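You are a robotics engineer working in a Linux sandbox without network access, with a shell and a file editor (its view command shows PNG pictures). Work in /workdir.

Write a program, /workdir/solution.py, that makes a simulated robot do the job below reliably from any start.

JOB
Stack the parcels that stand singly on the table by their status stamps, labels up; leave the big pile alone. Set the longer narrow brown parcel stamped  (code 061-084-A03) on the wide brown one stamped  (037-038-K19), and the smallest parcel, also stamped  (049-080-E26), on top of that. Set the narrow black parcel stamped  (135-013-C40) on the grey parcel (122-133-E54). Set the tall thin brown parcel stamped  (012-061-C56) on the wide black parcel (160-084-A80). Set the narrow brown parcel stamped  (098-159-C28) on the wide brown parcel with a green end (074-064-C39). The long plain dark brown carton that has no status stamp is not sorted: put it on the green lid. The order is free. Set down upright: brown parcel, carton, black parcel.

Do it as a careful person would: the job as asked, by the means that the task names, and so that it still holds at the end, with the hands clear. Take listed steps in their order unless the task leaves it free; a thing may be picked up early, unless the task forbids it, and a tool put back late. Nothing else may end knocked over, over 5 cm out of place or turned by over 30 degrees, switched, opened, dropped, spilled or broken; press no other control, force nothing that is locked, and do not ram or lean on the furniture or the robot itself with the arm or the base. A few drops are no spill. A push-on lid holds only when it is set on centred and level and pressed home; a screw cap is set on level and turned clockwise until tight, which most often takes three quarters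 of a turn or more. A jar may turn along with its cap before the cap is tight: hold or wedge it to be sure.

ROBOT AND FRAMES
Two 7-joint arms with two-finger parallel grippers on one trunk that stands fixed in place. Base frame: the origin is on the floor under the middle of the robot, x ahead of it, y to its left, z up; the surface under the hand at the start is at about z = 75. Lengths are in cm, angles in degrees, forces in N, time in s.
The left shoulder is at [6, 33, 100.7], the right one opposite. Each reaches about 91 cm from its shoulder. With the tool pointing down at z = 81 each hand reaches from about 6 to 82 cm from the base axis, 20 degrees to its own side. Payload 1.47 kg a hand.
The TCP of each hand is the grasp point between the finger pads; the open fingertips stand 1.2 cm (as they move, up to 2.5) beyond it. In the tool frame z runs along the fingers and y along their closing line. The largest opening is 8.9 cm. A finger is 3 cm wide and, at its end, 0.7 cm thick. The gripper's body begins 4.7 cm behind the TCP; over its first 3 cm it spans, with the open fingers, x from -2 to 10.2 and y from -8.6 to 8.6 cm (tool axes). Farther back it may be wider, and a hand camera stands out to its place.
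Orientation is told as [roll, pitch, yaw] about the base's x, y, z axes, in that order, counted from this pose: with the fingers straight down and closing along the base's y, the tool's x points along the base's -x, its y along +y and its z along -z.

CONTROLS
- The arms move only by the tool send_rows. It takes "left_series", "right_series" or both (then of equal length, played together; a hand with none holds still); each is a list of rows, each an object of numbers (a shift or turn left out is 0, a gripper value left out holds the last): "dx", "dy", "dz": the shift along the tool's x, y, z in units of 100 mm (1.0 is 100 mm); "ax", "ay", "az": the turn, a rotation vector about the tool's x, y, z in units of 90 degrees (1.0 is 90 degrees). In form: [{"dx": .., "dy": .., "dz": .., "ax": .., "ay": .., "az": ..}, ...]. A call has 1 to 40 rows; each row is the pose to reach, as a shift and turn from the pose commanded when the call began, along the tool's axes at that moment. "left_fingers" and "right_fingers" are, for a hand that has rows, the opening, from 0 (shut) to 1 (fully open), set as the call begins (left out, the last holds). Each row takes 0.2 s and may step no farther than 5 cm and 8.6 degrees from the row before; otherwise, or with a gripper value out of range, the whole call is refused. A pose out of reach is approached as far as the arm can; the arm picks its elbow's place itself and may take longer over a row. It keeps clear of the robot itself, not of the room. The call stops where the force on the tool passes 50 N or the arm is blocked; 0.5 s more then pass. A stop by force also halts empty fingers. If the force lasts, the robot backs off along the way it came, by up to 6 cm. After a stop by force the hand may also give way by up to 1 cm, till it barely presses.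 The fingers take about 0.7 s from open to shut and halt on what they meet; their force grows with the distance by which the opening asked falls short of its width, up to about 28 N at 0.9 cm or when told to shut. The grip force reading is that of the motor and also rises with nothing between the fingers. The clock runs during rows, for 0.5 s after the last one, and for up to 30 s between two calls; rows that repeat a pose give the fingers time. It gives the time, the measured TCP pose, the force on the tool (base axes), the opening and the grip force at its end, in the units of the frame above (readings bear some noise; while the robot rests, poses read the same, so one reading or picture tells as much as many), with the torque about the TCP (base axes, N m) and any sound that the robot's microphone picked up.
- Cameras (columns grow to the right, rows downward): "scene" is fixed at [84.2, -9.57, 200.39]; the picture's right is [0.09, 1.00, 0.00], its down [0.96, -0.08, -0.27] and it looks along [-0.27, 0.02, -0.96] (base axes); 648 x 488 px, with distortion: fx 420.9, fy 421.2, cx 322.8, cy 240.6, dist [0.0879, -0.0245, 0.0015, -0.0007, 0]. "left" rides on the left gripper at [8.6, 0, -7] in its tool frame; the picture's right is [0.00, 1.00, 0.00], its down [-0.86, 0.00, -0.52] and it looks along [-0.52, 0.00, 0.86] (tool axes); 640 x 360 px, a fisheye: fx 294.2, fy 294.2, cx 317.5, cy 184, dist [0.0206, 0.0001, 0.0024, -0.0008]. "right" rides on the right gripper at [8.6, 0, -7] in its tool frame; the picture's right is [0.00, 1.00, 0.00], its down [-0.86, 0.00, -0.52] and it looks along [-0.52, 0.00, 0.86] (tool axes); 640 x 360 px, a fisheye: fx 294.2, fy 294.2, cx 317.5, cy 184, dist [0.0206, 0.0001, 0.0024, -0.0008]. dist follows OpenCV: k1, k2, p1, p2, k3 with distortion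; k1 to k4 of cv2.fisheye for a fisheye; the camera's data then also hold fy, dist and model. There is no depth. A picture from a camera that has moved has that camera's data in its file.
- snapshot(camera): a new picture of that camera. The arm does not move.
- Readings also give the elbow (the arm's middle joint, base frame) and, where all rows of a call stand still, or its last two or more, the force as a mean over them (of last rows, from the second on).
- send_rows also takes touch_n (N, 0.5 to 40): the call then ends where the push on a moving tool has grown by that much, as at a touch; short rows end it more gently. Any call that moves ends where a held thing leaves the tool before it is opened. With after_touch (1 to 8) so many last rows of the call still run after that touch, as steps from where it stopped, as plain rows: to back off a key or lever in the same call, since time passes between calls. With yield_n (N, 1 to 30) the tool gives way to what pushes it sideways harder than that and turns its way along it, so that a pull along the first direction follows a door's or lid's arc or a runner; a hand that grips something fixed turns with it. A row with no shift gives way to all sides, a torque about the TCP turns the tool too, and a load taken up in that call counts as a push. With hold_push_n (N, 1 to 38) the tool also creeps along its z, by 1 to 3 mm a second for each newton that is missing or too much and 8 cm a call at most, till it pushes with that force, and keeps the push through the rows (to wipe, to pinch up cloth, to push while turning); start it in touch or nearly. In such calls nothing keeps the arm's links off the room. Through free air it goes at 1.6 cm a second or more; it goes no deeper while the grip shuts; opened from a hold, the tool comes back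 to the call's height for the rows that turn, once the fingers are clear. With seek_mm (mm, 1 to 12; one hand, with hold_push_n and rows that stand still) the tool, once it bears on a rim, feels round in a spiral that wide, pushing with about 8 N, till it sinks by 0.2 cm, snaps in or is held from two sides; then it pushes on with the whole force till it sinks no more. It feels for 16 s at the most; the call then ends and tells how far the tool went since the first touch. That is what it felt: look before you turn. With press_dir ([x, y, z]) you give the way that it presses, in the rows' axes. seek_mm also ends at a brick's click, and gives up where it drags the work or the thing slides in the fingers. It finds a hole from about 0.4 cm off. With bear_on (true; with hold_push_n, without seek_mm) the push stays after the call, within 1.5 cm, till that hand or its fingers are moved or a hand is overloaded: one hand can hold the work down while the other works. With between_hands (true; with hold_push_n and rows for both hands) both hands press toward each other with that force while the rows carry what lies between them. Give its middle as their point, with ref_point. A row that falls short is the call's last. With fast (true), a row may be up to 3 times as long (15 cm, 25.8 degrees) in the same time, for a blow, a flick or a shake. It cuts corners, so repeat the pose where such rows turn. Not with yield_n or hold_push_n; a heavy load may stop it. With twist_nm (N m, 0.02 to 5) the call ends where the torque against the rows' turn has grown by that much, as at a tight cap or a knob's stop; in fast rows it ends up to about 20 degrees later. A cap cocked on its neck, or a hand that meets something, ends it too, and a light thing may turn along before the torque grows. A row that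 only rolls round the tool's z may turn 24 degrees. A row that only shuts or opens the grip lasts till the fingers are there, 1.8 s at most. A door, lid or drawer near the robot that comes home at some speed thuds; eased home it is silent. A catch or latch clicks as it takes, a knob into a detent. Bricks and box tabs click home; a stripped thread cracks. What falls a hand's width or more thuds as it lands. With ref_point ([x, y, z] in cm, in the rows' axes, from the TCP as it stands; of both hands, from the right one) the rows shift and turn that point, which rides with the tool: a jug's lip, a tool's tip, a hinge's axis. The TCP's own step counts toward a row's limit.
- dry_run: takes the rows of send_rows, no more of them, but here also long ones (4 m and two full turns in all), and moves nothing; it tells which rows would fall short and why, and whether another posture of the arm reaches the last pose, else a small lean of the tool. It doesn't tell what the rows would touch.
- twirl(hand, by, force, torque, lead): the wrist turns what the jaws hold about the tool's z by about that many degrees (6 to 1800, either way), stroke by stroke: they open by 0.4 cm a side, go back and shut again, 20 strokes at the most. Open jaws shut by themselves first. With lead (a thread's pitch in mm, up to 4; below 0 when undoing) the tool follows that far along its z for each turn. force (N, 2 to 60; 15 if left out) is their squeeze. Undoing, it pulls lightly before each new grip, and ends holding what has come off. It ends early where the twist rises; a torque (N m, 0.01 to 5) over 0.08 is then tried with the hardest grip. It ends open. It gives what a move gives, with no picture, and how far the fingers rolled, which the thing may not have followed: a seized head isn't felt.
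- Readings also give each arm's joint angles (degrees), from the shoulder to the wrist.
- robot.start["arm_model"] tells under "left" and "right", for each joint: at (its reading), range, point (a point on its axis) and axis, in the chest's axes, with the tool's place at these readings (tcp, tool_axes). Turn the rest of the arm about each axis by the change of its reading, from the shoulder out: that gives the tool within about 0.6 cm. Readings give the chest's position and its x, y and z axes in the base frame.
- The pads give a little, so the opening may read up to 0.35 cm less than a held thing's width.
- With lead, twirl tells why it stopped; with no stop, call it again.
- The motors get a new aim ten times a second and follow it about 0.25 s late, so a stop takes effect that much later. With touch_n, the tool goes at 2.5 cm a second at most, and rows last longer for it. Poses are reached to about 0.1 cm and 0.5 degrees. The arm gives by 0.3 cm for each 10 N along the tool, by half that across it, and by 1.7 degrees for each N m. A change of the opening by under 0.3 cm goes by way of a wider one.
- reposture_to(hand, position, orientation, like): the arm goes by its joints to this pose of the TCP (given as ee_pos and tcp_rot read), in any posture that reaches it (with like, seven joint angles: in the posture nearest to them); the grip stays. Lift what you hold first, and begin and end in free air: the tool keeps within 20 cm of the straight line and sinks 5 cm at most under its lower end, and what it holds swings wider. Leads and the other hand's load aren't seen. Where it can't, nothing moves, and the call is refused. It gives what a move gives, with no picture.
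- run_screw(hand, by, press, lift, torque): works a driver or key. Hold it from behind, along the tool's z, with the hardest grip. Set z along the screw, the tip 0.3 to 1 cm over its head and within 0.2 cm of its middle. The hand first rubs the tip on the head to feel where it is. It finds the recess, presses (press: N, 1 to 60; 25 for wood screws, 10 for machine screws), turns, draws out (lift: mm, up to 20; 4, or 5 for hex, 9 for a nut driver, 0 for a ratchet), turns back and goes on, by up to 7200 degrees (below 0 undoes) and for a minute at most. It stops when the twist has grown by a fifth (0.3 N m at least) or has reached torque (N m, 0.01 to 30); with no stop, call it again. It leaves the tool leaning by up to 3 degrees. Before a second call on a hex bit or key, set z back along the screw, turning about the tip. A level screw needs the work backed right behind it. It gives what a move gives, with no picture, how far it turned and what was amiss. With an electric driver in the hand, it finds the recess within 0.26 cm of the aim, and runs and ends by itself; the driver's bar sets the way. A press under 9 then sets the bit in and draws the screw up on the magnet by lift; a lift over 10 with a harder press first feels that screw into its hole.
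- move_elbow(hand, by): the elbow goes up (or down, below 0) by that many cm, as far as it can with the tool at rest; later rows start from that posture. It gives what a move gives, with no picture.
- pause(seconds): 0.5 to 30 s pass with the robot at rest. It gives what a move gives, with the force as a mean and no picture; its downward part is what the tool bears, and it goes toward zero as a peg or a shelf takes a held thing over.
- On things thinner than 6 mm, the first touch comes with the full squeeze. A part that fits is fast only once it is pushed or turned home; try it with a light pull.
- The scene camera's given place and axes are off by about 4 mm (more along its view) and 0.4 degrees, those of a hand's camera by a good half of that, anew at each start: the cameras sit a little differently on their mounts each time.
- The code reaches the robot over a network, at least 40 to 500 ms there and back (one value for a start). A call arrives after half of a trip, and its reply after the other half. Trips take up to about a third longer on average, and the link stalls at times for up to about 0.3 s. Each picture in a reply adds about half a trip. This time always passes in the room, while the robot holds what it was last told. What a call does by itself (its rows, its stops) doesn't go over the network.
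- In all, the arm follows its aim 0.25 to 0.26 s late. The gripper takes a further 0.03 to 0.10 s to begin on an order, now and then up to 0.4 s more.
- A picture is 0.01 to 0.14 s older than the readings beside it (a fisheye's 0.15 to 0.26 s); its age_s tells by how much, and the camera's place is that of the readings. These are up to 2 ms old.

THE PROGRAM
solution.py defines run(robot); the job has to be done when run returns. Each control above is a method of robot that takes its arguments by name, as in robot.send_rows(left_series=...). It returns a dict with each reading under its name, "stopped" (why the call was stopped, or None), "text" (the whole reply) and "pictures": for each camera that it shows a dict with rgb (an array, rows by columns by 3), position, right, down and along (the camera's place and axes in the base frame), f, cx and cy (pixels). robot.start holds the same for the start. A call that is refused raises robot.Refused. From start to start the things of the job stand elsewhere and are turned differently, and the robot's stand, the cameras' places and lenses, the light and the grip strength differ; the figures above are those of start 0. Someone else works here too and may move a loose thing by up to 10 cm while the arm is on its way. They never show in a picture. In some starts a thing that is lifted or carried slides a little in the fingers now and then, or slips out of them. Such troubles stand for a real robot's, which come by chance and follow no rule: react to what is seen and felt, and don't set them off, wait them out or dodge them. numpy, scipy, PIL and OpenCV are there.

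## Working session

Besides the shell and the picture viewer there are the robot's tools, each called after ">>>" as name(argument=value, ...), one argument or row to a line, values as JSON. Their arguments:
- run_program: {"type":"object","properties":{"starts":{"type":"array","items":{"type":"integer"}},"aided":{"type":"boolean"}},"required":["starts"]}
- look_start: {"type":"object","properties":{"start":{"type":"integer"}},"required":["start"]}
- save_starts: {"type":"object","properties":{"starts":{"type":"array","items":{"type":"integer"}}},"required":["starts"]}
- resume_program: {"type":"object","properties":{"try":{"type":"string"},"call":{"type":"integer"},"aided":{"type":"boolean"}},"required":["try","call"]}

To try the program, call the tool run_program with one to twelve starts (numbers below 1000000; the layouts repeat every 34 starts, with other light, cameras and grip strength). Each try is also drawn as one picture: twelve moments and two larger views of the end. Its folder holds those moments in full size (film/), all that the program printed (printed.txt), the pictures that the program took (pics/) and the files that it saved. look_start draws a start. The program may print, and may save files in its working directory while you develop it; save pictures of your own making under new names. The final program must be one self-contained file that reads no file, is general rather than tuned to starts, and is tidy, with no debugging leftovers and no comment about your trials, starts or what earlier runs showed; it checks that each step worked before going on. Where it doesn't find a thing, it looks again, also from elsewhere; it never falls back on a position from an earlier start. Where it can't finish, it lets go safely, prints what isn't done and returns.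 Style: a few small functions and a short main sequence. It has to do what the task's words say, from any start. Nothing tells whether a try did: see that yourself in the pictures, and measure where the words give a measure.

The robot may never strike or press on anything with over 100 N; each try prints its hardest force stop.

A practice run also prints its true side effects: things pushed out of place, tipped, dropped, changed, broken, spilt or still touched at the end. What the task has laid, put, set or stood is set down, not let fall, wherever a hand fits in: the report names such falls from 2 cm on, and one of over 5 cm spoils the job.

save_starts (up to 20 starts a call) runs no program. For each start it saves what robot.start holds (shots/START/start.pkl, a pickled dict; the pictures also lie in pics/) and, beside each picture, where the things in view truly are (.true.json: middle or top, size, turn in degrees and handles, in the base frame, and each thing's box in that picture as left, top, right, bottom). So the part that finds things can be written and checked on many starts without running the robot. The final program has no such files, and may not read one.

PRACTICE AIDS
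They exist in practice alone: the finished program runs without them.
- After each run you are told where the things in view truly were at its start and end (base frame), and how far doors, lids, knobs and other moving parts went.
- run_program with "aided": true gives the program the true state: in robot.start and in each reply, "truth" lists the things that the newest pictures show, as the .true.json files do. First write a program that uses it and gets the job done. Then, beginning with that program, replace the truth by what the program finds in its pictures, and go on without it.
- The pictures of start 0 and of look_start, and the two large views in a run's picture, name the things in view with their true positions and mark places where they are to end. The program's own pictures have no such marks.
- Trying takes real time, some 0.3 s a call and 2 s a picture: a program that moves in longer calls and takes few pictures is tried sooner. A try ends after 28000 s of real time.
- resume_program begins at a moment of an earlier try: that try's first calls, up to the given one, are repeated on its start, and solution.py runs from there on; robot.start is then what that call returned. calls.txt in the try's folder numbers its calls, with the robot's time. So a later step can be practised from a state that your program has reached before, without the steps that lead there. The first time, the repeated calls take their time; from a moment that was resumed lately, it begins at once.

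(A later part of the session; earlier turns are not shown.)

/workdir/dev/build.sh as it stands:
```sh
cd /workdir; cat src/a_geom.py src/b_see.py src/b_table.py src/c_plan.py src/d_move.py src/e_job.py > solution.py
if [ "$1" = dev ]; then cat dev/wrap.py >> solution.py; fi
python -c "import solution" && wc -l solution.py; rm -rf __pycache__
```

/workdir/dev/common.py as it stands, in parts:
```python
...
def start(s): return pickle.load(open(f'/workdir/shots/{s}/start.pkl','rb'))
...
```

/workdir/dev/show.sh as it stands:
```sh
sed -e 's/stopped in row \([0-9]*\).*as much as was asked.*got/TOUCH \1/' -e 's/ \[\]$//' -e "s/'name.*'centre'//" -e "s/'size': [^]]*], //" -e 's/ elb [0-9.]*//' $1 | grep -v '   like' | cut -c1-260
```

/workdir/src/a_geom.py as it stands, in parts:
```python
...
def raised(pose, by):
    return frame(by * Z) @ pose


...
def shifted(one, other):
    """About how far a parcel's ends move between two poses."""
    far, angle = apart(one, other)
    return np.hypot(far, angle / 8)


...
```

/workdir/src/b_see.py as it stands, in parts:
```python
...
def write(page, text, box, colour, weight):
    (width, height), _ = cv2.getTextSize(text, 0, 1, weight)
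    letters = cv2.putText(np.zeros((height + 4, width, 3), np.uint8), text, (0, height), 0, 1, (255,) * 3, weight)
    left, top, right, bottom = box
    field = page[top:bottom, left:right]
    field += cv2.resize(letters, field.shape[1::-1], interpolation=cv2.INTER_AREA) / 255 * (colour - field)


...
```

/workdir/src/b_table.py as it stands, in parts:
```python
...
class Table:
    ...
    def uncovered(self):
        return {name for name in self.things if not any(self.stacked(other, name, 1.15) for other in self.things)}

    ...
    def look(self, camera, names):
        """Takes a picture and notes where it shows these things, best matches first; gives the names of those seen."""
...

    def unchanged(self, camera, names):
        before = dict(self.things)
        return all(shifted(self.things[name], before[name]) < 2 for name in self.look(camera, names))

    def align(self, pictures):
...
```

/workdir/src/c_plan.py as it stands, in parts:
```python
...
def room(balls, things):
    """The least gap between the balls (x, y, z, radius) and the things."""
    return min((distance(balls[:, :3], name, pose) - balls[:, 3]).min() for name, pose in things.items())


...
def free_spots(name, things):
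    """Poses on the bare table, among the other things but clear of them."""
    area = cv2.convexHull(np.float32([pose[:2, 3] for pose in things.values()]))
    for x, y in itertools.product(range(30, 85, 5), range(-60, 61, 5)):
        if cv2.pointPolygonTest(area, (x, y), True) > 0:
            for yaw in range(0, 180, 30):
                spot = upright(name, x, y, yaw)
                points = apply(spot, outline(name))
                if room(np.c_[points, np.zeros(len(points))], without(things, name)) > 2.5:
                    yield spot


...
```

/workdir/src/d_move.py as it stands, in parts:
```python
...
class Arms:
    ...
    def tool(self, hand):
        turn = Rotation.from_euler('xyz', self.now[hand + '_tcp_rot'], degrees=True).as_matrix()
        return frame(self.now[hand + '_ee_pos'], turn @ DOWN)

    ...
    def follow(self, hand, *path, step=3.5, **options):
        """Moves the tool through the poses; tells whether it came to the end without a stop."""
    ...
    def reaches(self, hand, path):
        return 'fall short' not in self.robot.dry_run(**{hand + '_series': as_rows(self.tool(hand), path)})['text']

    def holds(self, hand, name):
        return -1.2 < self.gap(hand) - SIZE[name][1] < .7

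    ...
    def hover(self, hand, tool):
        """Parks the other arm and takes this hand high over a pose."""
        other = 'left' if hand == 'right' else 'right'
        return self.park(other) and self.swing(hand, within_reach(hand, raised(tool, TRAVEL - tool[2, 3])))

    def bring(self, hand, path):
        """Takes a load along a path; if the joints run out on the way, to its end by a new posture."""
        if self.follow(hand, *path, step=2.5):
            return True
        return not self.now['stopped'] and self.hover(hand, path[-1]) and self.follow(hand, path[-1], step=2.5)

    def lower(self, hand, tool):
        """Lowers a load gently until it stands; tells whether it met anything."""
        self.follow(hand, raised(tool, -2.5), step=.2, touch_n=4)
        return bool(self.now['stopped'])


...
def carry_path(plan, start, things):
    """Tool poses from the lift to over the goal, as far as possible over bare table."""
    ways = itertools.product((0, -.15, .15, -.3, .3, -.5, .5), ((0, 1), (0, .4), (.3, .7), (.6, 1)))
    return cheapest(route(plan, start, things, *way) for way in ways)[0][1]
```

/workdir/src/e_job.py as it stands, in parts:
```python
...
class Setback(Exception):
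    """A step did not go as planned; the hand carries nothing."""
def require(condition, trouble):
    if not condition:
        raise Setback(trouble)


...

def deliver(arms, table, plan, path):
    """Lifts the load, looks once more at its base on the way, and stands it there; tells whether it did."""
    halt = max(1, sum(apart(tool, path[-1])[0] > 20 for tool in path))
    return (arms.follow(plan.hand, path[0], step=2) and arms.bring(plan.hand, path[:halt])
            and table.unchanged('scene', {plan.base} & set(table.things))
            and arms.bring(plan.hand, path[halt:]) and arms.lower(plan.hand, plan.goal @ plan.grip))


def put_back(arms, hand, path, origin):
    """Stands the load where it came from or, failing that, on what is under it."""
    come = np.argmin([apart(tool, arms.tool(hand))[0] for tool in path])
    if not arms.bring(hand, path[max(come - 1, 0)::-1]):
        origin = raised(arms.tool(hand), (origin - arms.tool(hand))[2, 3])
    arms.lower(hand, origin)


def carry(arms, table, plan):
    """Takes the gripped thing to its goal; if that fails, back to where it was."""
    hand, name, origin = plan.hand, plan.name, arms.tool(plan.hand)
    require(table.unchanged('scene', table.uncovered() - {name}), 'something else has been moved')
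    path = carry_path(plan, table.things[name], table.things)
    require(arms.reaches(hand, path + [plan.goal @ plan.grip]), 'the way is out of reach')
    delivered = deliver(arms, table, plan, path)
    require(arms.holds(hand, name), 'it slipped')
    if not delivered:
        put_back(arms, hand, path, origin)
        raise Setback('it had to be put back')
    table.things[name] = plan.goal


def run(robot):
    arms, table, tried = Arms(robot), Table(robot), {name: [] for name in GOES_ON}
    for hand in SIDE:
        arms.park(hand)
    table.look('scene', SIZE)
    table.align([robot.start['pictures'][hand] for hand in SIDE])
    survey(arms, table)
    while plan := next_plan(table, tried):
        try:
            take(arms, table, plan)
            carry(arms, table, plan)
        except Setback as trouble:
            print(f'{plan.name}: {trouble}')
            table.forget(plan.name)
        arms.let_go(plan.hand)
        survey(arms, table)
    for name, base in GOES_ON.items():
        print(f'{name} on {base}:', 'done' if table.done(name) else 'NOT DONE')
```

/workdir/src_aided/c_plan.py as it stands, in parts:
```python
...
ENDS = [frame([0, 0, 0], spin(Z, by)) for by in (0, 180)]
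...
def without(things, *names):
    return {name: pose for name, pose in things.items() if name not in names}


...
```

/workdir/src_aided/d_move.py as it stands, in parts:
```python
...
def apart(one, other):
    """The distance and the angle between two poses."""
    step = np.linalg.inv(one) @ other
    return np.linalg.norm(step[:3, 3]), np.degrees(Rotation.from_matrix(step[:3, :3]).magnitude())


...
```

>>> run_program(
  starts=[103,113,114,115,116,117,118,119,120,121,136,137],
  aided=true,
)

```text
start 103: the program ran to its end; ended at 283 s after 117 calls; force stops 0; side effects: none; picture: runs/014_start103/film.png
truly, at the start (base frame, cm): parcel middle [55.1, -19.8, 78.7], turned 51.0 degrees; parcel middle [79.0, -3.1, 79.0], turned -90.0 degrees; parcel middle [41.6, 12.0, 79.0], turned 32.0 degrees; small carton middle [35.2, -47.5, 78.7], turned 102.0 degrees; storage bin lid middle [96.1, -46.5, 75.8], turned -42.0 degrees; parcel middle [36.6, -21.6, 79.5], turned 171.0 degrees; parcel middle [53.9, -48.4, 79.8], turned -159.0 degrees; parcel middle [30.0, -5.4, 82.2], turned 32.0 degrees; parcel middle [60.0, -0.1, 80.0], turned 0.0 degrees; parcel middle [27.7, 22.9, 78.7], turned 93.0 degrees; parcel middle [62.3, 16.7, 79.4], turned 167.0 degrees
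truly, at the end (base frame, cm): parcel middle [78.4, -2.9, 86.7], turned 52.0 degrees; parcel middle [79.0, -3.1, 79.0], turned -90.0 degrees; parcel middle [76.6, -3.0, 94.5], turned 52.0 degrees; small carton middle [92.5, -46.0, 80.4], turned -8.0 degrees; storage bin lid middle [96.1, -46.5, 75.8], turned -42.0 degrees; parcel middle [53.4, -48.7, 89.2], turned -160.0 degrees; parcel middle [53.9, -48.4, 79.8], turned -159.0 degrees; parcel middle [59.4, -0.3, 92.2], turned 1.0 degrees; parcel middle [60.0, -0.1, 80.0], turned 0.0 degrees; parcel middle [61.8, 16.4, 87.6], turned -11.0 degrees; parcel middle [62.3, 16.7, 79.4], turned 167.0 degrees; parcel middle [60.1, 62.2, 114.4], turned -97.0 degrees

start 113: the program ran to its end; ended at 348 s after 157 calls; force stops 0; side effects: none; picture: runs/014_start113/film.png
truly, at the start (base frame, cm): parcel middle [64.8, -13.3, 78.7], turned 175.0 degrees; parcel middle [88.6, -2.0, 79.0], turned -90.0 degrees; parcel middle [41.6, 11.7, 79.0], turned 109.0 degrees; small carton middle [42.7, -51.5, 78.7], turned 0.0 degrees; storage bin lid middle [93.9, -36.0, 75.8], turned -176.0 degrees; parcel middle [49.8, -24.4, 79.5], turned 0.0 degrees; parcel middle [51.8, -39.4, 79.8], turned 0.0 degrees; parcel middle [34.9, -8.5, 82.2], turned -138.0 degrees; parcel middle [69.6, 1.0, 80.0], turned 0.0 degrees; parcel middle [39.5, 29.6, 78.7], turned -129.0 degrees; parcel middle [68.9, 20.0, 79.4], turned -174.0 degrees
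truly, at the end (base frame, cm): parcel middle [88.9, -1.8, 86.7], turned -150.0 degrees; parcel middle [88.6, -2.0, 79.0], turned -90.0 degrees; parcel middle [89.2, -2.0, 94.5], turned -150.0 degrees; small carton middle [90.7, -35.7, 80.4], turned -2.0 degrees; storage bin lid middle [93.9, -36.0, 75.8], turned -176.0 degrees; parcel middle [52.3, -39.3, 89.2], turned 0.0 degrees; parcel middle [51.8, -39.4, 79.8], turned 0.0 degrees; parcel middle [69.7, 0.8, 92.2], turned 0.0 degrees; parcel middle [69.6, 1.0, 80.0], turned 0.0 degrees; parcel middle [68.9, 19.4, 87.6], turned -174.0 degrees; parcel middle [68.9, 20.0, 79.4], turned -174.0 degrees

start 114: the program ran to its end; ended at 300 s after 126 calls; force stops 0; side effects: none; picture: runs/014_start114/film.png
truly, at the start (base frame, cm): parcel middle [48.9, 0.0, 78.7], turned 20.0 degrees; parcel middle [79.8, 14.0, 79.0], turned -124.0 degrees; parcel middle [33.9, 22.3, 79.0], turned -104.0 degrees; small carton middle [33.4, -40.0, 78.7], turned 90.0 degrees; storage bin lid middle [84.4, -28.0, 75.8], turned -46.0 degrees; parcel middle [30.9, -17.3, 79.5], turned -94.0 degrees; parcel middle [48.9, -28.6, 79.8], turned 130.0 degrees; parcel middle [30.4, 7.9, 82.2], turned -15.0 degrees; parcel middle [50.8, 16.0, 80.0], turned 0.0 degrees; parcel middle [27.8, 40.0, 78.7], turned 0.0 degrees; parcel middle [56.3, 32.2, 79.4], turned -113.0 degrees
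truly, at the end (base frame, cm): parcel middle [80.2, 13.8, 86.7], turned -5.0 degrees; parcel middle [79.8, 14.0, 79.0], turned -124.0 degrees; parcel middle [80.9, 13.4, 94.5], turned -5.0 degrees; small carton middle [85.0, -28.2, 80.4], turned 44.0 degrees; storage bin lid middle [84.4, -28.0, 75.8], turned -46.0 degrees; parcel middle [49.3, -29.3, 89.2], turned 129.0 degrees; parcel middle [48.9, -28.6, 79.8], turned 130.0 degrees; parcel middle [51.2, 15.7, 92.2], turned 0.0 degrees; parcel middle [50.8, 16.0, 80.0], turned 0.0 degrees; parcel middle [57.1, 32.2, 87.6], turned 67.0 degrees; parcel middle [56.3, 32.2, 79.4], turned -113.0 degrees
C28: it has been moved

start 115: the program ran to its end; ended at 636 s after 247 calls; force stops 0; side effects: none; picture: runs/014_start115/film.png
truly, at the start (base frame, cm): parcel middle [58.0, -13.4, 78.7], turned 72.0 degrees; parcel middle [89.7, 3.4, 79.0], turned 11.0 degrees; parcel middle [41.7, 18.0, 79.0], turned -51.0 degrees; small carton middle [33.0, -39.8, 78.7], turned -176.0 degrees; storage bin lid middle [88.9, -32.9, 75.8], turned 90.0 degrees; parcel middle [37.0, -15.6, 79.5], turned 0.0 degrees; parcel middle [57.2, -37.9, 79.8], turned -113.0 degrees; parcel middle [39.7, 0.9, 82.2], turned 32.0 degrees; parcel middle [66.5, 7.5, 80.0], turned 18.0 degrees; parcel middle [37.0, 31.4, 78.7], turned 0.0 degrees; parcel middle [64.3, 26.7, 79.4], turned 32.0 degrees
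truly, at the end (base frame, cm): parcel middle [64.9, -10.1, 78.7], turned 60.0 degrees; parcel middle [89.7, 3.4, 79.0], turned 11.0 degrees; parcel middle [41.7, 18.0, 79.0], turned -51.0 degrees; small carton middle [87.9, -33.3, 80.4], turned 180.0 degrees; storage bin lid middle [88.9, -32.9, 75.8], turned 90.0 degrees; parcel middle [56.7, -38.2, 89.2], turned 66.0 degrees; parcel middle [57.2, -37.9, 79.8], turned -113.0 degrees; parcel middle [66.1, 7.2, 92.2], turned 17.0 degrees; parcel middle [66.5, 7.5, 80.0], turned 18.0 degrees; parcel middle [64.1, 26.5, 87.6], turned 32.0 degrees; parcel middle [64.3, 26.7, 79.4], turned 32.0 degrees
A03: something else has been moved
A03: it had to be put back
A03: it had to be put back
A03: something else has been moved
A03: something else has been moved
carton: it has been moved
A03 on K19: NOT DONE
E26 on A03: NOT DONE

start 116: the program ran to its end; ended at 325 s after 145 calls; force stops 0; side effects: none; picture: runs/014_start116/film.png
truly, at the start (base frame, cm): parcel middle [57.8, 3.8, 78.7], turned -150.0 degrees; parcel middle [84.5, 16.0, 79.0], turned -96.0 degrees; parcel middle [32.4, 31.1, 79.0], turned -58.0 degrees; small carton middle [27.9, -38.0, 78.7], turned -179.0 degrees; storage bin lid middle [91.2, -31.3, 75.8], turned -40.0 degrees; parcel middle [34.9, -3.5, 79.5], turned -165.0 degrees; parcel middle [57.1, -16.3, 79.8], turned 9.0 degrees; parcel middle [35.1, 11.6, 82.2], turned -73.0 degrees; parcel middle [62.8, 23.3, 80.0], turned -159.0 degrees; parcel middle [36.4, 50.0, 78.7], turned 88.0 degrees; parcel middle [60.0, 38.7, 79.4], turned 0.0 degrees
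truly, at the end (base frame, cm): parcel middle [84.3, 15.9, 86.7], turned 168.0 degrees; parcel middle [84.5, 16.0, 79.0], turned -96.0 degrees; parcel middle [84.0, 15.6, 94.5], turned 168.0 degrees; small carton middle [88.0, -31.1, 80.4], turned 11.0 degrees; storage bin lid middle [91.2, -31.3, 75.8], turned -40.0 degrees; parcel middle [57.0, -16.3, 89.2], turned -172.0 degrees; parcel middle [57.1, -16.3, 79.8], turned 9.0 degrees; parcel middle [62.7, 23.0, 92.2], turned 22.0 degrees; parcel middle [62.8, 23.3, 80.0], turned -159.0 degrees; parcel middle [60.2, 38.4, 87.6], turned 1.0 degrees; parcel middle [60.0, 38.7, 79.4], turned 0.0 degrees
carton: it has been moved

start 117: the program ran to its end; ended at 433 s after 173 calls; force stops 0; side effects: none; picture: runs/014_start117/film.png
truly, at the start (base frame, cm): parcel middle [58.3, -3.3, 78.7], turned -128.0 degrees; parcel middle [89.4, 15.3, 79.0], turned 131.0 degrees; parcel middle [37.0, 25.8, 79.0], turned 0.0 degrees; small carton middle [45.7, -44.8, 78.7], turned -129.0 degrees; storage bin lid middle [91.3, -19.4, 75.8], turned 101.0 degrees; parcel middle [41.9, -13.6, 79.5], turned 96.0 degrees; parcel middle [55.4, -23.9, 79.8], turned -106.0 degrees; parcel middle [44.5, 12.9, 82.2], turned 85.0 degrees; parcel middle [66.2, 18.5, 80.0], turned -131.0 degrees; parcel middle [41.9, 40.8, 78.7], turned 9.0 degrees; parcel middle [60.0, 37.8, 79.4], turned 0.0 degrees
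truly, at the end (base frame, cm): parcel middle [88.7, 15.2, 86.7], turned -12.0 degrees; parcel middle [89.4, 15.3, 79.0], turned 131.0 degrees; parcel middle [88.9, 15.3, 94.5], turned -12.0 degrees; small carton middle [88.9, -19.8, 80.4], turned -169.0 degrees; storage bin lid middle [91.3, -19.4, 75.8], turned 101.0 degrees; parcel middle [55.5, -24.2, 89.2], turned 72.0 degrees; parcel middle [55.4, -23.9, 79.8], turned -106.0 degrees; parcel middle [66.3, 18.4, 92.2], turned -130.0 degrees; parcel middle [66.2, 18.5, 80.0], turned -131.0 degrees; parcel middle [60.2, 37.8, 87.6], turned 0.0 degrees; parcel middle [60.0, 37.8, 79.4], turned 0.0 degrees
A03: it is not where it was
A03: it slipped
E26: it slipped

start 118: the program ran to its end; ended at 305 s after 119 calls; force stops 0; side effects: none; picture: runs/014_start118/film.png
truly, at the start (base frame, cm): parcel middle [49.1, -10.6, 78.7], turned -71.0 degrees; parcel middle [83.6, 4.0, 79.0], turned -119.0 degrees; parcel middle [43.6, 19.1, 79.0], turned -164.0 degrees; small carton middle [33.5, -34.5, 78.7], turned 41.0 degrees; storage bin lid middle [87.4, -23.4, 75.8], turned -90.0 degrees; parcel middle [29.0, -15.9, 79.5], turned -41.0 degrees; parcel middle [53.0, -33.0, 79.8], turned -153.0 degrees; parcel middle [31.4, 1.9, 82.2], turned -90.0 degrees; parcel middle [63.7, 7.4, 80.0], turned -2.0 degrees; parcel middle [40.0, 36.3, 78.7], turned 66.0 degrees; parcel middle [63.5, 27.5, 79.4], turned -138.0 degrees
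truly, at the end (base frame, cm): parcel middle [83.6, 3.8, 86.7], turned -20.0 degrees; parcel middle [83.6, 4.0, 79.0], turned -119.0 degrees; parcel middle [83.7, 3.6, 94.5], turned -21.0 degrees; small carton middle [87.4, -23.7, 80.4], turned 180.0 degrees; storage bin lid middle [87.4, -23.4, 75.8], turned -90.0 degrees; parcel middle [52.6, -33.4, 89.2], turned 26.0 degrees; parcel middle [53.0, -33.0, 79.8], turned -153.0 degrees; parcel middle [63.7, 7.1, 92.2], turned -2.0 degrees; parcel middle [63.7, 7.4, 80.0], turned -2.0 degrees; parcel middle [63.8, 27.1, 87.6], turned 42.0 degrees; parcel middle [63.5, 27.5, 79.4], turned -138.0 degrees

start 119: the program ran to its end; ended at 297 s after 133 calls; force stops 0; side effects: none; picture: runs/014_start119/film.png
truly, at the start (base frame, cm): parcel middle [57.0, -18.6, 78.7], turned 0.0 degrees; parcel middle [79.0, -2.6, 79.0], turned -90.0 degrees; parcel middle [34.5, 11.7, 79.0], turned -8.0 degrees; small carton middle [27.8, -39.6, 78.7], turned -53.0 degrees; storage bin lid middle [90.3, -33.6, 75.8], turned 14.0 degrees; parcel middle [27.7, -22.9, 79.5], turned 171.0 degrees; parcel middle [55.9, -45.2, 79.8], turned -171.0 degrees; parcel middle [41.5, -7.0, 82.2], turned 61.0 degrees; parcel middle [60.0, 0.4, 80.0], turned 0.0 degrees; parcel middle [47.6, 25.6, 78.7], turned -119.0 degrees; parcel middle [65.9, 22.6, 79.4], turned 52.0 degrees
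truly, at the end (base frame, cm): parcel middle [78.4, -2.9, 86.7], turned 53.0 degrees; parcel middle [79.0, -2.6, 79.0], turned -90.0 degrees; parcel middle [77.6, -3.2, 94.5], turned 53.0 degrees; small carton middle [89.7, -33.9, 80.4], turned 179.0 degrees; storage bin lid middle [90.3, -33.6, 75.8], turned 14.0 degrees; parcel middle [55.0, -45.2, 89.2], turned -172.0 degrees; parcel middle [55.9, -45.2, 79.8], turned -171.0 degrees; parcel middle [59.1, 0.3, 92.2], turned 179.0 degrees; parcel middle [60.0, 0.4, 80.0], turned 0.0 degrees; parcel middle [65.1, 22.1, 87.6], turned -129.0 degrees; parcel middle [65.9, 22.6, 79.4], turned 52.0 degrees
C56: it slipped

start 120: the program ran to its end; ended at 371 s after 171 calls; force stops 0; side effects: none; picture: runs/014_start120/film.png
truly, at the start (base frame, cm): parcel middle [61.3, -10.6, 78.7], turned 148.0 degrees; parcel middle [84.3, 1.2, 79.0], turned -106.0 degrees; parcel middle [30.3, 9.9, 79.0], turned 17.0 degrees; small carton middle [36.6, -45.7, 78.7], turned 83.0 degrees; storage bin lid middle [94.1, -36.2, 75.8], turned 103.0 degrees; parcel middle [32.9, -15.0, 79.5], turned 44.0 degrees; parcel middle [60.0, -29.2, 79.8], turned -9.0 degrees; parcel middle [40.4, -1.0, 82.2], turned 0.0 degrees; parcel middle [63.4, 6.0, 80.0], turned 0.0 degrees; parcel middle [45.4, 32.2, 78.7], turned 77.0 degrees; parcel middle [64.0, 24.3, 79.4], turned 176.0 degrees
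truly, at the end (base frame, cm): parcel middle [84.1, 1.2, 86.7], turned -147.0 degrees; parcel middle [84.3, 1.2, 79.0], turned -106.0 degrees; parcel middle [83.8, 1.3, 94.5], turned 34.0 degrees; small carton middle [91.5, -36.0, 80.4], turned -167.0 degrees; storage bin lid middle [94.1, -36.2, 75.8], turned 103.0 degrees; parcel middle [60.0, -29.0, 89.2], turned -9.0 degrees; parcel middle [60.0, -29.2, 79.8], turned -9.0 degrees; parcel middle [63.5, 6.0, 92.2], turned 0.0 degrees; parcel middle [63.4, 6.0, 80.0], turned 0.0 degrees; parcel middle [64.2, 24.2, 87.6], turned -4.0 degrees; parcel middle [64.0, 24.3, 79.4], turned 176.0 degrees

start 121: the program ran to its end; ended at 388 s after 145 calls; force stops 0; side effects: none; picture: runs/014_start121/film.png
truly, at the start (base frame, cm): parcel middle [49.8, -9.4, 78.7], turned 108.0 degrees; parcel middle [86.0, 5.2, 79.0], turned 172.0 degrees; parcel middle [36.8, 16.8, 79.0], turned 30.0 degrees; small carton middle [27.1, -32.3, 78.7], turned 103.0 degrees; storage bin lid middle [89.7, -25.3, 75.8], turned -12.0 degrees; parcel middle [32.8, -14.0, 79.5], turned 174.0 degrees; parcel middle [56.8, -30.6, 79.8], turned 147.0 degrees; parcel middle [37.0, 3.6, 82.2], turned 0.0 degrees; parcel middle [60.2, 12.8, 80.0], turned -114.0 degrees; parcel middle [38.8, 40.8, 78.7], turned -129.0 degrees; parcel middle [61.0, 33.1, 79.4], turned 161.0 degrees
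truly, at the end (base frame, cm): parcel middle [85.8, 5.2, 86.7], turned -8.0 degrees; parcel middle [86.0, 5.2, 79.0], turned 172.0 degrees; parcel middle [85.7, 5.3, 94.5], turned 173.0 degrees; small carton middle [86.8, -25.9, 80.4], turned 25.0 degrees; storage bin lid middle [89.7, -25.3, 75.8], turned -12.0 degrees; parcel middle [56.6, -31.0, 89.2], turned 147.0 degrees; parcel middle [56.8, -30.6, 79.8], turned 147.0 degrees; parcel middle [60.2, 13.1, 92.2], turned 65.0 degrees; parcel middle [60.2, 12.8, 80.0], turned -114.0 degrees; parcel middle [60.8, 33.2, 87.6], turned 162.0 degrees; parcel middle [61.0, 33.1, 79.4], turned 161.0 degrees
carton: it is not where it was

start 136: the program ran to its end; ended at 388 s after 165 calls; force stops 0; side effects: none; picture: runs/014_start136/film.png
truly, at the start (base frame, cm): parcel middle [48.6, -14.7, 78.7], turned -170.0 degrees; parcel middle [80.0, -1.5, 79.0], turned -120.0 degrees; parcel middle [35.9, 11.3, 79.0], turned -114.0 degrees; small carton middle [28.3, -36.4, 78.7], turned 17.0 degrees; storage bin lid middle [79.6, -32.7, 75.8], turned 85.0 degrees; parcel middle [29.2, -22.0, 79.5], turned 0.0 degrees; parcel middle [50.4, -44.6, 79.8], turned -133.0 degrees; parcel middle [29.5, -7.8, 82.2], turned -58.0 degrees; parcel middle [52.2, 1.0, 80.0], turned 0.0 degrees; parcel middle [32.2, 34.9, 78.7], turned 80.0 degrees; parcel middle [54.3, 29.6, 79.4], turned 25.0 degrees
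truly, at the end (base frame, cm): parcel middle [79.8, -1.2, 86.7], turned -137.0 degrees; parcel middle [80.0, -1.5, 79.0], turned -120.0 degrees; parcel middle [79.4, -1.3, 94.5], turned -137.0 degrees; small carton middle [79.1, -32.4, 80.4], turned 175.0 degrees; storage bin lid middle [79.6, -32.7, 75.8], turned 85.0 degrees; parcel middle [50.2, -44.6, 89.2], turned 47.0 degrees; parcel middle [50.4, -44.6, 79.8], turned -133.0 degrees; parcel middle [52.0, 1.1, 92.2], turned 0.0 degrees; parcel middle [52.2, 1.0, 80.0], turned 0.0 degrees; parcel middle [53.8, 29.9, 87.6], turned 27.0 degrees; parcel middle [54.3, 29.6, 79.4], turned 25.0 degrees
A03: it is not where it was

start 137: the program ran to its end; ended at 287 s after 127 calls; force stops 0; side effects: none; picture: runs/014_start137/film.png
truly, at the start (base frame, cm): parcel middle [55.1, -19.8, 78.7], turned 51.0 degrees; parcel middle [79.0, -3.1, 79.0], turned -90.0 degrees; parcel middle [41.6, 12.0, 79.0], turned 32.0 degrees; small carton middle [35.2, -47.5, 78.7], turned 102.0 degrees; storage bin lid middle [96.1, -46.5, 75.8], turned -42.0 degrees; parcel middle [36.6, -21.6, 79.5], turned 171.0 degrees; parcel middle [53.9, -48.4, 79.8], turned -159.0 degrees; parcel middle [30.0, -5.4, 82.2], turned 32.0 degrees; parcel middle [60.0, -0.1, 80.0], turned 0.0 degrees; parcel middle [27.7, 22.9, 78.7], turned 93.0 degrees; parcel middle [62.3, 16.7, 79.4], turned 167.0 degrees
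truly, at the end (base frame, cm): parcel middle [78.8, -3.2, 86.7], turned 52.0 degrees; parcel middle [79.0, -3.1, 79.0], turned -90.0 degrees; parcel middle [78.8, -3.1, 94.5], turned 53.0 degrees; small carton middle [93.2, -46.5, 80.4], turned -9.0 degrees; storage bin lid middle [96.1, -46.5, 75.8], turned -42.0 degrees; parcel middle [54.0, -48.8, 89.2], turned -160.0 degrees; parcel middle [53.9, -48.4, 79.8], turned -159.0 degrees; parcel middle [59.8, -0.5, 92.2], turned 0.0 degrees; parcel middle [60.0, -0.1, 80.0], turned 0.0 degrees; parcel middle [62.4, 16.2, 87.6], turned -12.0 degrees; parcel middle [62.3, 16.7, 79.4], turned 167.0 degrees; parcel middle [60.1, 62.2, 114.4], turned -97.0 degrees
E26: it has been moved
```

```bash
cd /workdir && bash dev/show.sh runs/014_start115/log.txt | sed -e 's/ F \[[^]]*\]//' -e 's/ q \[[^]]*\]//' | grep -E 'PLAN|PRINT|look scene|DRY' | cut -c1-220 | head -42
```

```text
  look scene 19.3s A03:95/0.8 A80:96/0.5 C28:92/0.5 C39:89/0.5 C40:89/0.7 C56:93/0.7 E26:91/0.6 E54:92/0.9 K19:93/0.6 carton:70/1.1 lid:97/0.9
  look scene 1.3s A03:95/0.5 A80:96/0.4 C28:92/0.1 C39:89/0.2 C40:89/0.3 C56:93/0.3 E26:91/0.2 E54:92/0.6 K19:93/0.6 carton:70/0.8 lid:97/0.7
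PLAN A03 None right cost 10.9 lean 0 [0.  0.  0.4] from [ 57.6 -13.5  78.8] to [ 65.  -10.   78.8]
  look scene 1.3s A80:96/0.4 C28:93/0.1 C39:89/0.2 C40:71/0.3 C56:93/0.3 E26:91/0.2 E54:91/0.6 K19:93/0.6 carton:55/1.4!ERR lid:96/0.7
  look scene 0.0s
  look scene 0.9s A03:92/0.5 A80:96/0.4 C28:92/0.1 C39:89/0.2 C40:89/0.3 C56:93/0.3 E26:91/0.2 E54:92/0.6 K19:93/0.6 carton:69/0.8 lid:97/0.7
PLAN A03 K19 right cost 7.6 lean 52 [-4.   0.   1.5] from [ 64.6 -10.3  78.8] to [89.5  2.9 86.8]
  look scene 0.9s A80:96/0.4 C28:93/0.1 C39:89/0.2 C40:88/0.3 C56:93/0.3 E26:92/0.2 E54:88/0.6 K19:93/0.6 carton:38(MOVED 2.1)/2.1!ERR lid:97/0.7
PRINT A03: something else has been moved
  look scene 2.4s A03:92/0.4 A80:96/0.4 C28:93/0.1 C39:89/0.2 C40:89/0.3 C56:93/0.3 E26:91/0.2 E54:92/0.6 K19:93/0.6 carton:70(MOVED 1.6)/0.8 lid:97/0.7
PLAN A03 K19 right cost 7.6 lean 52 [-4.   0.   1.5] from [64.8 -9.9 78.8] to [89.5  2.9 86.8]
  look scene 1.0s A80:96/0.4 C28:93/0.1 C39:89/0.2 C40:88/0.3 C56:93/0.3 E26:91/0.2 E54:88/0.6 K19:93/0.6 carton:-- lid:97/0.7
  look scene 0.0s K19:94/0.6
PRINT A03: it had to be put back
  look scene 3.5s A03:92/0.5 A80:96/0.4 C28:92/0.1 C39:89/0.2 C40:89/0.3 C56:93/0.3 E26:91/0.2 E54:92/0.6 K19:93/0.6 carton:69/0.7 lid:97/0.7
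PLAN A03 K19 right cost 8.4 lean 52 [-3.   0.   2.8] from [64.9 -9.5 78.8] to [88.5  2.5 86.8]
  look scene 0.9s A80:96/0.4 C28:92/0.1 C39:89/0.2 C40:90/0.3 C56:93/0.3 E26:91/0.2 E54:85/0.6 K19:93/0.6 carton:-- lid:96/0.7
  look scene 0.1s K19:93/0.6
PRINT A03: it had to be put back
  look scene 2.5s A03:92/0.4 A80:96/0.4 C28:93/0.1 C39:89/0.2 C40:89/0.3 C56:93/0.3 E26:91/0.2 E54:92/0.6 K19:93/0.6 carton:68/0.7 lid:97/0.7
PLAN A03 None right cost 10.7 lean 0 [0.  0.  0.4] from [64.8 -9.5 78.8] to [ 65.  -10.   78.8]
  look scene 1.1s A80:96/0.4 C28:93/0.1 C39:89/0.2 C40:63/0.3 C56:93/0.3 E26:92/0.2 E54:92/0.6 K19:93/0.6 carton:51(MOVED 1.9)/2.3!ERR lid:95/0.7
  look scene 0.0s
  look scene 1.0s A03:92/0.5 A80:96/0.4 C28:93/0.1 C39:89/0.2 C40:89/0.3 C56:93/0.3 E26:91/0.2 E54:92/0.6 K19:94/0.6 carton:70(MOVED 1.7)/0.8 lid:97/0.7
PLAN A03 K19 right cost 9.1 lean 46 [-5.   0.   0.4] from [ 64.5 -10.4  78.8] to [89.4  2.9 86.8]
  look scene 1.0s A80:96/0.4 C28:93/0.1 C39:89/0.2 C40:88/0.3 C56:93/0.3 E26:91/0.2 E54:88/0.6 K19:94/0.6 carton:53(MOVED 2.7)/2.4!ERR lid:97/0.7
PRINT A03: something else has been moved
  look scene 3.3s A03:92/0.4 A80:96/0.4 C28:93/0.1 C39:89/0.2 C40:89/0.3 C56:93/0.3 E26:91/0.2 E54:92/0.6 K19:94/0.6 carton:69(MOVED 2.7)/0.7 lid:97/0.7
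PLAN A03 None right cost 11.1 lean 0 [-1.5  0.   0.4] from [ 64.4 -10.2  78.8] to [ 65.  -10.   78.8]
  look scene 1.2s A80:96/0.4 C28:93/0.1 C39:89/0.2 C40:69/0.3 C56:93/0.3 E26:91/0.2 E54:92/0.6 K19:94/0.6 carton:47(MOVED 2.5)/2.9!ERR lid:95/0.7
PRINT A03: something else has been moved
  look scene 3.1s A03:92/0.4 A80:96/0.4 C28:93/0.1 C39:89/0.2 C40:89/0.3 C56:93/0.3 E26:91/0.2 E54:92/0.6 K19:94/0.6 carton:69(MOVED 2.6)/0.7 lid:97/0.7
PLAN A03 None right cost 11.4 lean 24 [0. 0. 1.] from [ 64.3 -10.1  78.8] to [ 65.  -10.   78.8]
  look scene 1.0s A80:96/0.4 C28:93/0.1 C39:89/0.2 C40:87/0.3 C56:93/0.3 E26:91/0.2 E54:91/0.6 K19:94/0.6 carton:39/0.7 lid:95/0.6
  look scene 0.0s
  look scene 0.8s A03:92/0.5 A80:96/0.4 C28:92/0.1 C39:89/0.2 C40:89/0.3 C56:93/0.3 E26:91/0.2 E54:92/0.6 K19:94/0.6 carton:70/0.7 lid:97/0.7
PLAN carton lid right cost 4.0 lean 24 [0. 0. 1.] from [ 32.4 -40.   78.8] to [ 85.4 -33.3  80.4]
PRINT carton: it has been moved
  look scene 1.3s A03:92/0.5 A80:96/0.4 C28:93/0.1 C39:89/0.2 C40:89/0.3 C56:93/0.3 E26:91/0.2 E54:92/0.6 K19:93/0.6 carton:69/0.9 lid:97/0.7
PLAN carton None right cost 6.5 lean -11 [0.  0.  0.4] from [ 32.3 -40.2  78.8] to [ 40.  -35.   78.8]
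  look scene 0.6s A03:92/0.5 A80:96/0.4 C28:93/0.1 C39:89/0.2 C40:88/0.3 C56:93/0.3 E26:91/0.2 E54:92/0.6 K19:94/0.6 lid:97/0.7
  look scene 0.0s
```

```bash
cd /workdir && bash dev/show.sh runs/014_start115/log.txt | sed -e 's/ F \[[^]]*\]//' | grep -B10 'put back' | grep -v look | cut -c1-200;  bash dev/show.sh runs/012_start81/log.txt | sed -e 's/ F \[[^]]*\]//' | grep -A16 'PLAN A03 K19' | grep -v look | cut -c1-200 | head -30
```

```text
follow t128 r [63.23, -12.87, 96.03] err 0.09 0.3 gap 7.21 q [-6, 12, 19, 118, 72, 34, -105] 
follow t132 r [79.61, -15.95, 87.56] err 0.32 0.4 gap 7.21 q [13, 50, 11, 68, 126, -16, -128] 
follow t135 r [82.42, -13.15, 90.31] err 16.03 0.4 gap 7.21 q [7, 74, 60, 31, 98, -43, -146] 
follow t137 r [82.16, -13.17, 92.36] err 19.64 0.2 gap 7.21 q [6, 74, 68, 29, 91, -47, -148] 
REFUSED FAIL it found no way there; nothing moved [ 83.   1. 112.] [ 28. -15.   0. 110.   0.  80.  17.]
REFUSED FAIL it found no way there; nothing moved [ 31. -23. 116.] [ 22. -15.   0. 110.   0.  80.  -0.]
SWINGFAIL t137 r [82.16, -13.17, 92.36] err 24.13 0.4 gap 7.21 q [6, 74, 68, 29, 91, -47, -148] 
follow t142 r [63.32, -12.92, 96.1] err 0.13 0.3 gap 7.21 q [-35, 17, 51, 118, 64, 27, -102] 
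follow t162 r [63.17, -13.0, 80.42] err 2.51 0.2 gap 7.21 q [-33, 43, 52, 116, 77, 10, -133] TOUCH 21
PRINT A03: it had to be put back
--
follow t196 r [63.8, -11.67, 97.08] err 0.05 0.2 gap 7.19 q [-29, 16, 46, 117, 63, 28, -99] 
follow t200 r [78.41, -16.0, 88.84] err 0.17 0.3 gap 7.19 q [-14, 61, 61, 79, 73, -40, -106] 
follow t203 r [82.3, -12.82, 90.33] err 15.83 0.3 gap 7.19 q [7, 75, 66, 29, 92, -45, -147] 
follow t204 r [82.29, -12.81, 90.36] err 21.64 0.1 gap 7.19 q [7, 75, 66, 30, 92, -45, -146] 
REFUSED FAIL it found no way there; nothing moved [ 83.   1. 112.] [ 27. -15.   0. 110.   0.  80.  17.]
REFUSED FAIL it found no way there; nothing moved [ 31. -23. 116.] [ 22. -15.   0. 110.   0.  80.  -0.]
SWINGFAIL t204 r [82.29, -12.81, 90.36] err 25.48 0.3 gap 7.19 q [7, 75, 66, 30, 92, -45, -146] 
follow t209 r [63.91, -11.79, 97.01] err 0.20 0.4 gap 7.19 q [-32, 17, 49, 117, 62, 26, -98] 
follow t228 r [63.84, -11.65, 81.68] err 2.48 0.3 gap 7.19 q [-30, 42, 51, 115, 73, 10, -126] TOUCH 20
PRINT A03: it had to be put back
PLAN A03 K19 left cost 7.8 lean 52 [1.5 0.  2.8] from [ 59.6 -10.4  78.8] to [89.6  3.1 86.8]
swing t116 l [58.34, -11.18, 112.0] err 0.01 0.4 gap 8.84 q [71, 42, -29, 53, -33, 80, 83] 
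follow t118 l [58.35, -11.2, 92.41] err 0.19 0.3 gap 8.84 q [74, 46, -30, 77, -36, 60, 102] 
follow t120 l [58.29, -10.55, 86.31] err 0.21 0.5 gap 8.84 q [74, 50, -30, 81, -37, 54, 107] 
follow t123 l [58.37, -10.51, 81.61] err 0.03 0.0 gap 8.84 q [73, 55, -30, 79, -36, 52, 110] 
fingers t125 l [58.41, -10.6, 81.67] err 0.00 0.0 gap 7.17 q [73, 55, -30, 79, -36, 52, 110] 
follow t129 l [58.36, -10.37, 86.97] err 0.19 0.2 gap 7.17 q [74, 49, -30, 80, -36, 55, 106] 
follow t132 l [75.52, -13.03, 89.15] err 0.08 0.1 gap 7.17 q [49, 67, -22, 46, -33, 40, 75] 
follow t135 l [88.16, 3.55, 95.14] err 0.08 0.2 gap 7.17 q [13, 64, 13, 47, -22, 18, 11] 
follow t143 l [88.2, 3.55, 89.66] err 2.56 0.2 gap 7.17 q [14, 68, 11, 48, -22, 13, 13] TOUCH 11
fingers t145 l [88.2, 3.55, 89.66] err 0.00 0.0 gap 8.84 q [14, 68, 11, 48, -22, 13, 13] 
follow t148 l [85.5, 4.38, 111.9] err 0.16 0.0 gap 8.84 q [13, 50, 16, 44, -18, 35, 7] 
swing t150 l [17.37, 57.49, 115.71] err 0.05 0.2 gap 8.84 q [-66, -37, 1, 118, 1, 99, -1] 
```

```bash
cd /workdir && python - <<'E'
p='src/d_move.py'; s=open(p).read()
a=s.index('    def bring('); b=s.index('    def lower(')
s=s[:a]+'''    def retrace(self, hand, path):
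        """Goes back along a path to its start."""
        come = np.argmin([apart(tool, self.tool(hand))[0] for tool in path])
        return self.follow(hand, *path[max(come - 1, 0)::-1], step=2.5)

    def vault(self, hand, tool):
        """Takes a load to a pose by the joints, high over everything."""
        return self.hover(hand, tool) and self.follow(hand, tool, step=2.5)

'''+s[b:]
open(p,'w').write(s)
p='src/e_job.py'; s=open(p).read()
a=s.index('def deliver('); b=s.index('def run(')
s=s[:a]+'''def deliver(arms, table, plan, path):
    """Lifts the load, looks once more at its base on the way, and stands it there; tells whether it did."""
    hand, halt = plan.hand, max(1, sum(apart(tool, path[-1])[0] > 20 for tool in path))
    near = arms.follow(hand, path[0], step=2) and arms.follow(hand, *path[:halt], step=2.5)
    if arms.now['stopped'] or not table.unchanged({plan.base} & set(table.things)):
        return False
    over = near and arms.follow(hand, *path[halt:], step=2.5)
    if not over and not arms.now['stopped']:  # the joints have run out
        over = arms.retrace(hand, path) and arms.vault(hand, path[-1])
    return over and arms.lower(hand, plan.goal @ plan.grip)


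def put_back(arms, hand, path, origin):
    """Stands the load where it came from or, failing that, on what is under it."""
    if not (arms.retrace(hand, path) or arms.vault(hand, path[0])):
        origin = raised(arms.tool(hand), (origin - arms.tool(hand))[2, 3])
    arms.lower(hand, origin)


def carry(arms, table, plan):
    """Takes the gripped thing to its goal; if that fails, back to where it was."""
    hand, name, origin = plan.hand, plan.name, arms.tool(plan.hand)
    require(table.unchanged(table.uncovered() - {name}), 'something else has been moved')
    path = carry_path(plan, table.things[name], table.things)
    require(arms.reaches(hand, path + [plan.goal @ plan.grip]), 'the way is out of reach')
    delivered = deliver(arms, table, plan, path)
    require(arms.holds(hand, name), 'it slipped')
    if not delivered:
        put_back(arms, hand, path, origin)
        raise Setback('it had to be put back')
    table.things[name] = plan.goal


'''+s[b:]
open(p,'w').write(s)
p='src/b_table.py'; s=open(p).read()
s=s.replace('''    def unchanged(self, camera, names):
        before = dict(self.things)
        return all(shifted(self.things[name], before[name]) < 2 for name in self.look(camera, names))
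''','''    def unchanged(self, names):
        """Whether none of these things shows at a new place; the carton's outline is vague when an arm hides a part."""
        before = dict(self.things)
        return all(shifted(self.things[name], before[name]) < (5 if name == 'carton' else 2) for name in self.look('scene', names))
''')
open(p,'w').write(s)
p='src/c_plan.py'; s=open(p).read()
s=s.replace('''                if room(np.c_[points, np.zeros(len(points))], without(things, name)) > 2.5:
''','''                new = all(shifted(spot @ end, things[name]) > 3 for end in ENDS)
                if new and room(np.c_[points, np.zeros(len(points))], without(things, name)) > 2.5:
''').replace('"""Poses on the bare table, among','"""New poses on the bare table, among')
open(p,'w').write(s)
E
bash dev/build.sh dev
```

```text
933 solution.py
```

>>> run_program(
  starts=[115,149,183],
  aided=true,
)

```text
start 115: the program ran to its end; ended at 650 s after 251 calls; force stops 0; side effects: none; picture: runs/015_start115/film.png
truly, at the start (base frame, cm): parcel middle [58.0, -13.4, 78.7], turned 72.0 degrees; parcel middle [89.7, 3.4, 79.0], turned 11.0 degrees; parcel middle [41.7, 18.0, 79.0], turned -51.0 degrees; small carton middle [33.0, -39.8, 78.7], turned -176.0 degrees; storage bin lid middle [88.9, -32.9, 75.8], turned 90.0 degrees; parcel middle [37.0, -15.6, 79.5], turned 0.0 degrees; parcel middle [57.2, -37.9, 79.8], turned -113.0 degrees; parcel middle [39.7, 0.9, 82.2], turned 32.0 degrees; parcel middle [66.5, 7.5, 80.0], turned 18.0 degrees; parcel middle [37.0, 31.4, 78.7], turned 0.0 degrees; parcel middle [64.3, 26.7, 79.4], turned 32.0 degrees
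truly, at the end (base frame, cm): parcel middle [89.7, 2.9, 86.7], turned 11.0 degrees; parcel middle [89.7, 3.4, 79.0], turned 11.0 degrees; parcel middle [88.7, 2.3, 94.5], turned -170.0 degrees; small carton middle [88.7, -33.3, 80.4], turned 180.0 degrees; storage bin lid middle [88.9, -32.9, 75.8], turned 90.0 degrees; parcel middle [56.6, -38.3, 89.2], turned 66.0 degrees; parcel middle [57.2, -37.9, 79.8], turned -113.0 degrees; parcel middle [66.2, 7.2, 92.2], turned 17.0 degrees; parcel middle [66.5, 7.5, 80.0], turned 18.0 degrees; parcel middle [64.1, 26.5, 87.6], turned 32.0 degrees; parcel middle [64.3, 26.7, 79.4], turned 32.0 degrees
E26: the fingers did not shut on it
E26: the fingers did not shut on it
E26: the fingers did not shut on it
carton: it has been moved
carton: it has been moved
carton: it has been moved

start 149: the program ran to its end; ended at 491 s after 186 calls; force stops 0; side effects: none; picture: runs/015_start149/film.png
truly, at the start (base frame, cm): parcel middle [58.0, -13.4, 78.7], turned 72.0 degrees; parcel middle [89.7, 3.4, 79.0], turned 11.0 degrees; parcel middle [41.7, 18.0, 79.0], turned -51.0 degrees; small carton middle [33.0, -39.8, 78.7], turned -176.0 degrees; storage bin lid middle [88.9, -32.9, 75.8], turned 90.0 degrees; parcel middle [37.0, -15.6, 79.5], turned 0.0 degrees; parcel middle [57.2, -37.9, 79.8], turned -113.0 degrees; parcel middle [39.7, 0.9, 82.2], turned 32.0 degrees; parcel middle [66.5, 7.5, 80.0], turned 18.0 degrees; parcel middle [37.0, 31.4, 78.7], turned 0.0 degrees; parcel middle [64.3, 26.7, 79.4], turned 32.0 degrees
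truly, at the end (base frame, cm): parcel middle [89.0, 3.5, 86.7], turned -10.0 degrees; parcel middle [89.7, 3.4, 79.0], turned 11.0 degrees; parcel middle [88.2, 3.8, 94.5], turned 169.0 degrees; small carton middle [88.7, -32.8, 80.4], turned 179.0 degrees; storage bin lid middle [88.9, -32.9, 75.8], turned 90.0 degrees; parcel middle [56.8, -38.0, 89.2], turned 67.0 degrees; parcel middle [57.2, -37.9, 79.8], turned -113.0 degrees; parcel middle [65.8, 7.3, 92.2], turned 16.0 degrees; parcel middle [66.5, 7.5, 80.0], turned 18.0 degrees; parcel middle [63.9, 26.7, 87.6], turned 32.0 degrees; parcel middle [64.3, 26.7, 79.4], turned 32.0 degrees
E26: the fingers did not shut on it

start 183: the program ran to its end; ended at 412 s after 179 calls; force stops 0; side effects: none; picture: runs/015_start183/film.png
truly, at the start (base frame, cm): parcel middle [58.0, -13.4, 78.7], turned 72.0 degrees; parcel middle [89.7, 3.4, 79.0], turned 11.0 degrees; parcel middle [41.7, 18.0, 79.0], turned -51.0 degrees; small carton middle [33.0, -39.8, 78.7], turned -176.0 degrees; storage bin lid middle [88.9, -32.9, 75.8], turned 90.0 degrees; parcel middle [37.0, -15.6, 79.5], turned 0.0 degrees; parcel middle [57.2, -37.9, 79.8], turned -113.0 degrees; parcel middle [39.7, 0.9, 82.2], turned 32.0 degrees; parcel middle [66.5, 7.5, 80.0], turned 18.0 degrees; parcel middle [37.0, 31.4, 78.7], turned 0.0 degrees; parcel middle [64.3, 26.7, 79.4], turned 32.0 degrees
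truly, at the end (base frame, cm): parcel middle [89.3, 3.3, 86.7], turned -20.0 degrees; parcel middle [89.7, 3.4, 79.0], turned 11.0 degrees; parcel middle [88.9, 3.3, 94.5], turned 159.0 degrees; small carton middle [89.3, -32.7, 80.4], turned -180.0 degrees; storage bin lid middle [88.9, -32.9, 75.8], turned 90.0 degrees; parcel middle [57.4, -38.0, 89.2], turned 67.0 degrees; parcel middle [57.2, -37.9, 79.8], turned -113.0 degrees; parcel middle [66.0, 7.2, 92.2], turned 17.0 degrees; parcel middle [66.5, 7.5, 80.0], turned 18.0 degrees; parcel middle [63.8, 26.4, 87.6], turned 32.0 degrees; parcel middle [64.3, 26.7, 79.4], turned 32.0 degrees
```

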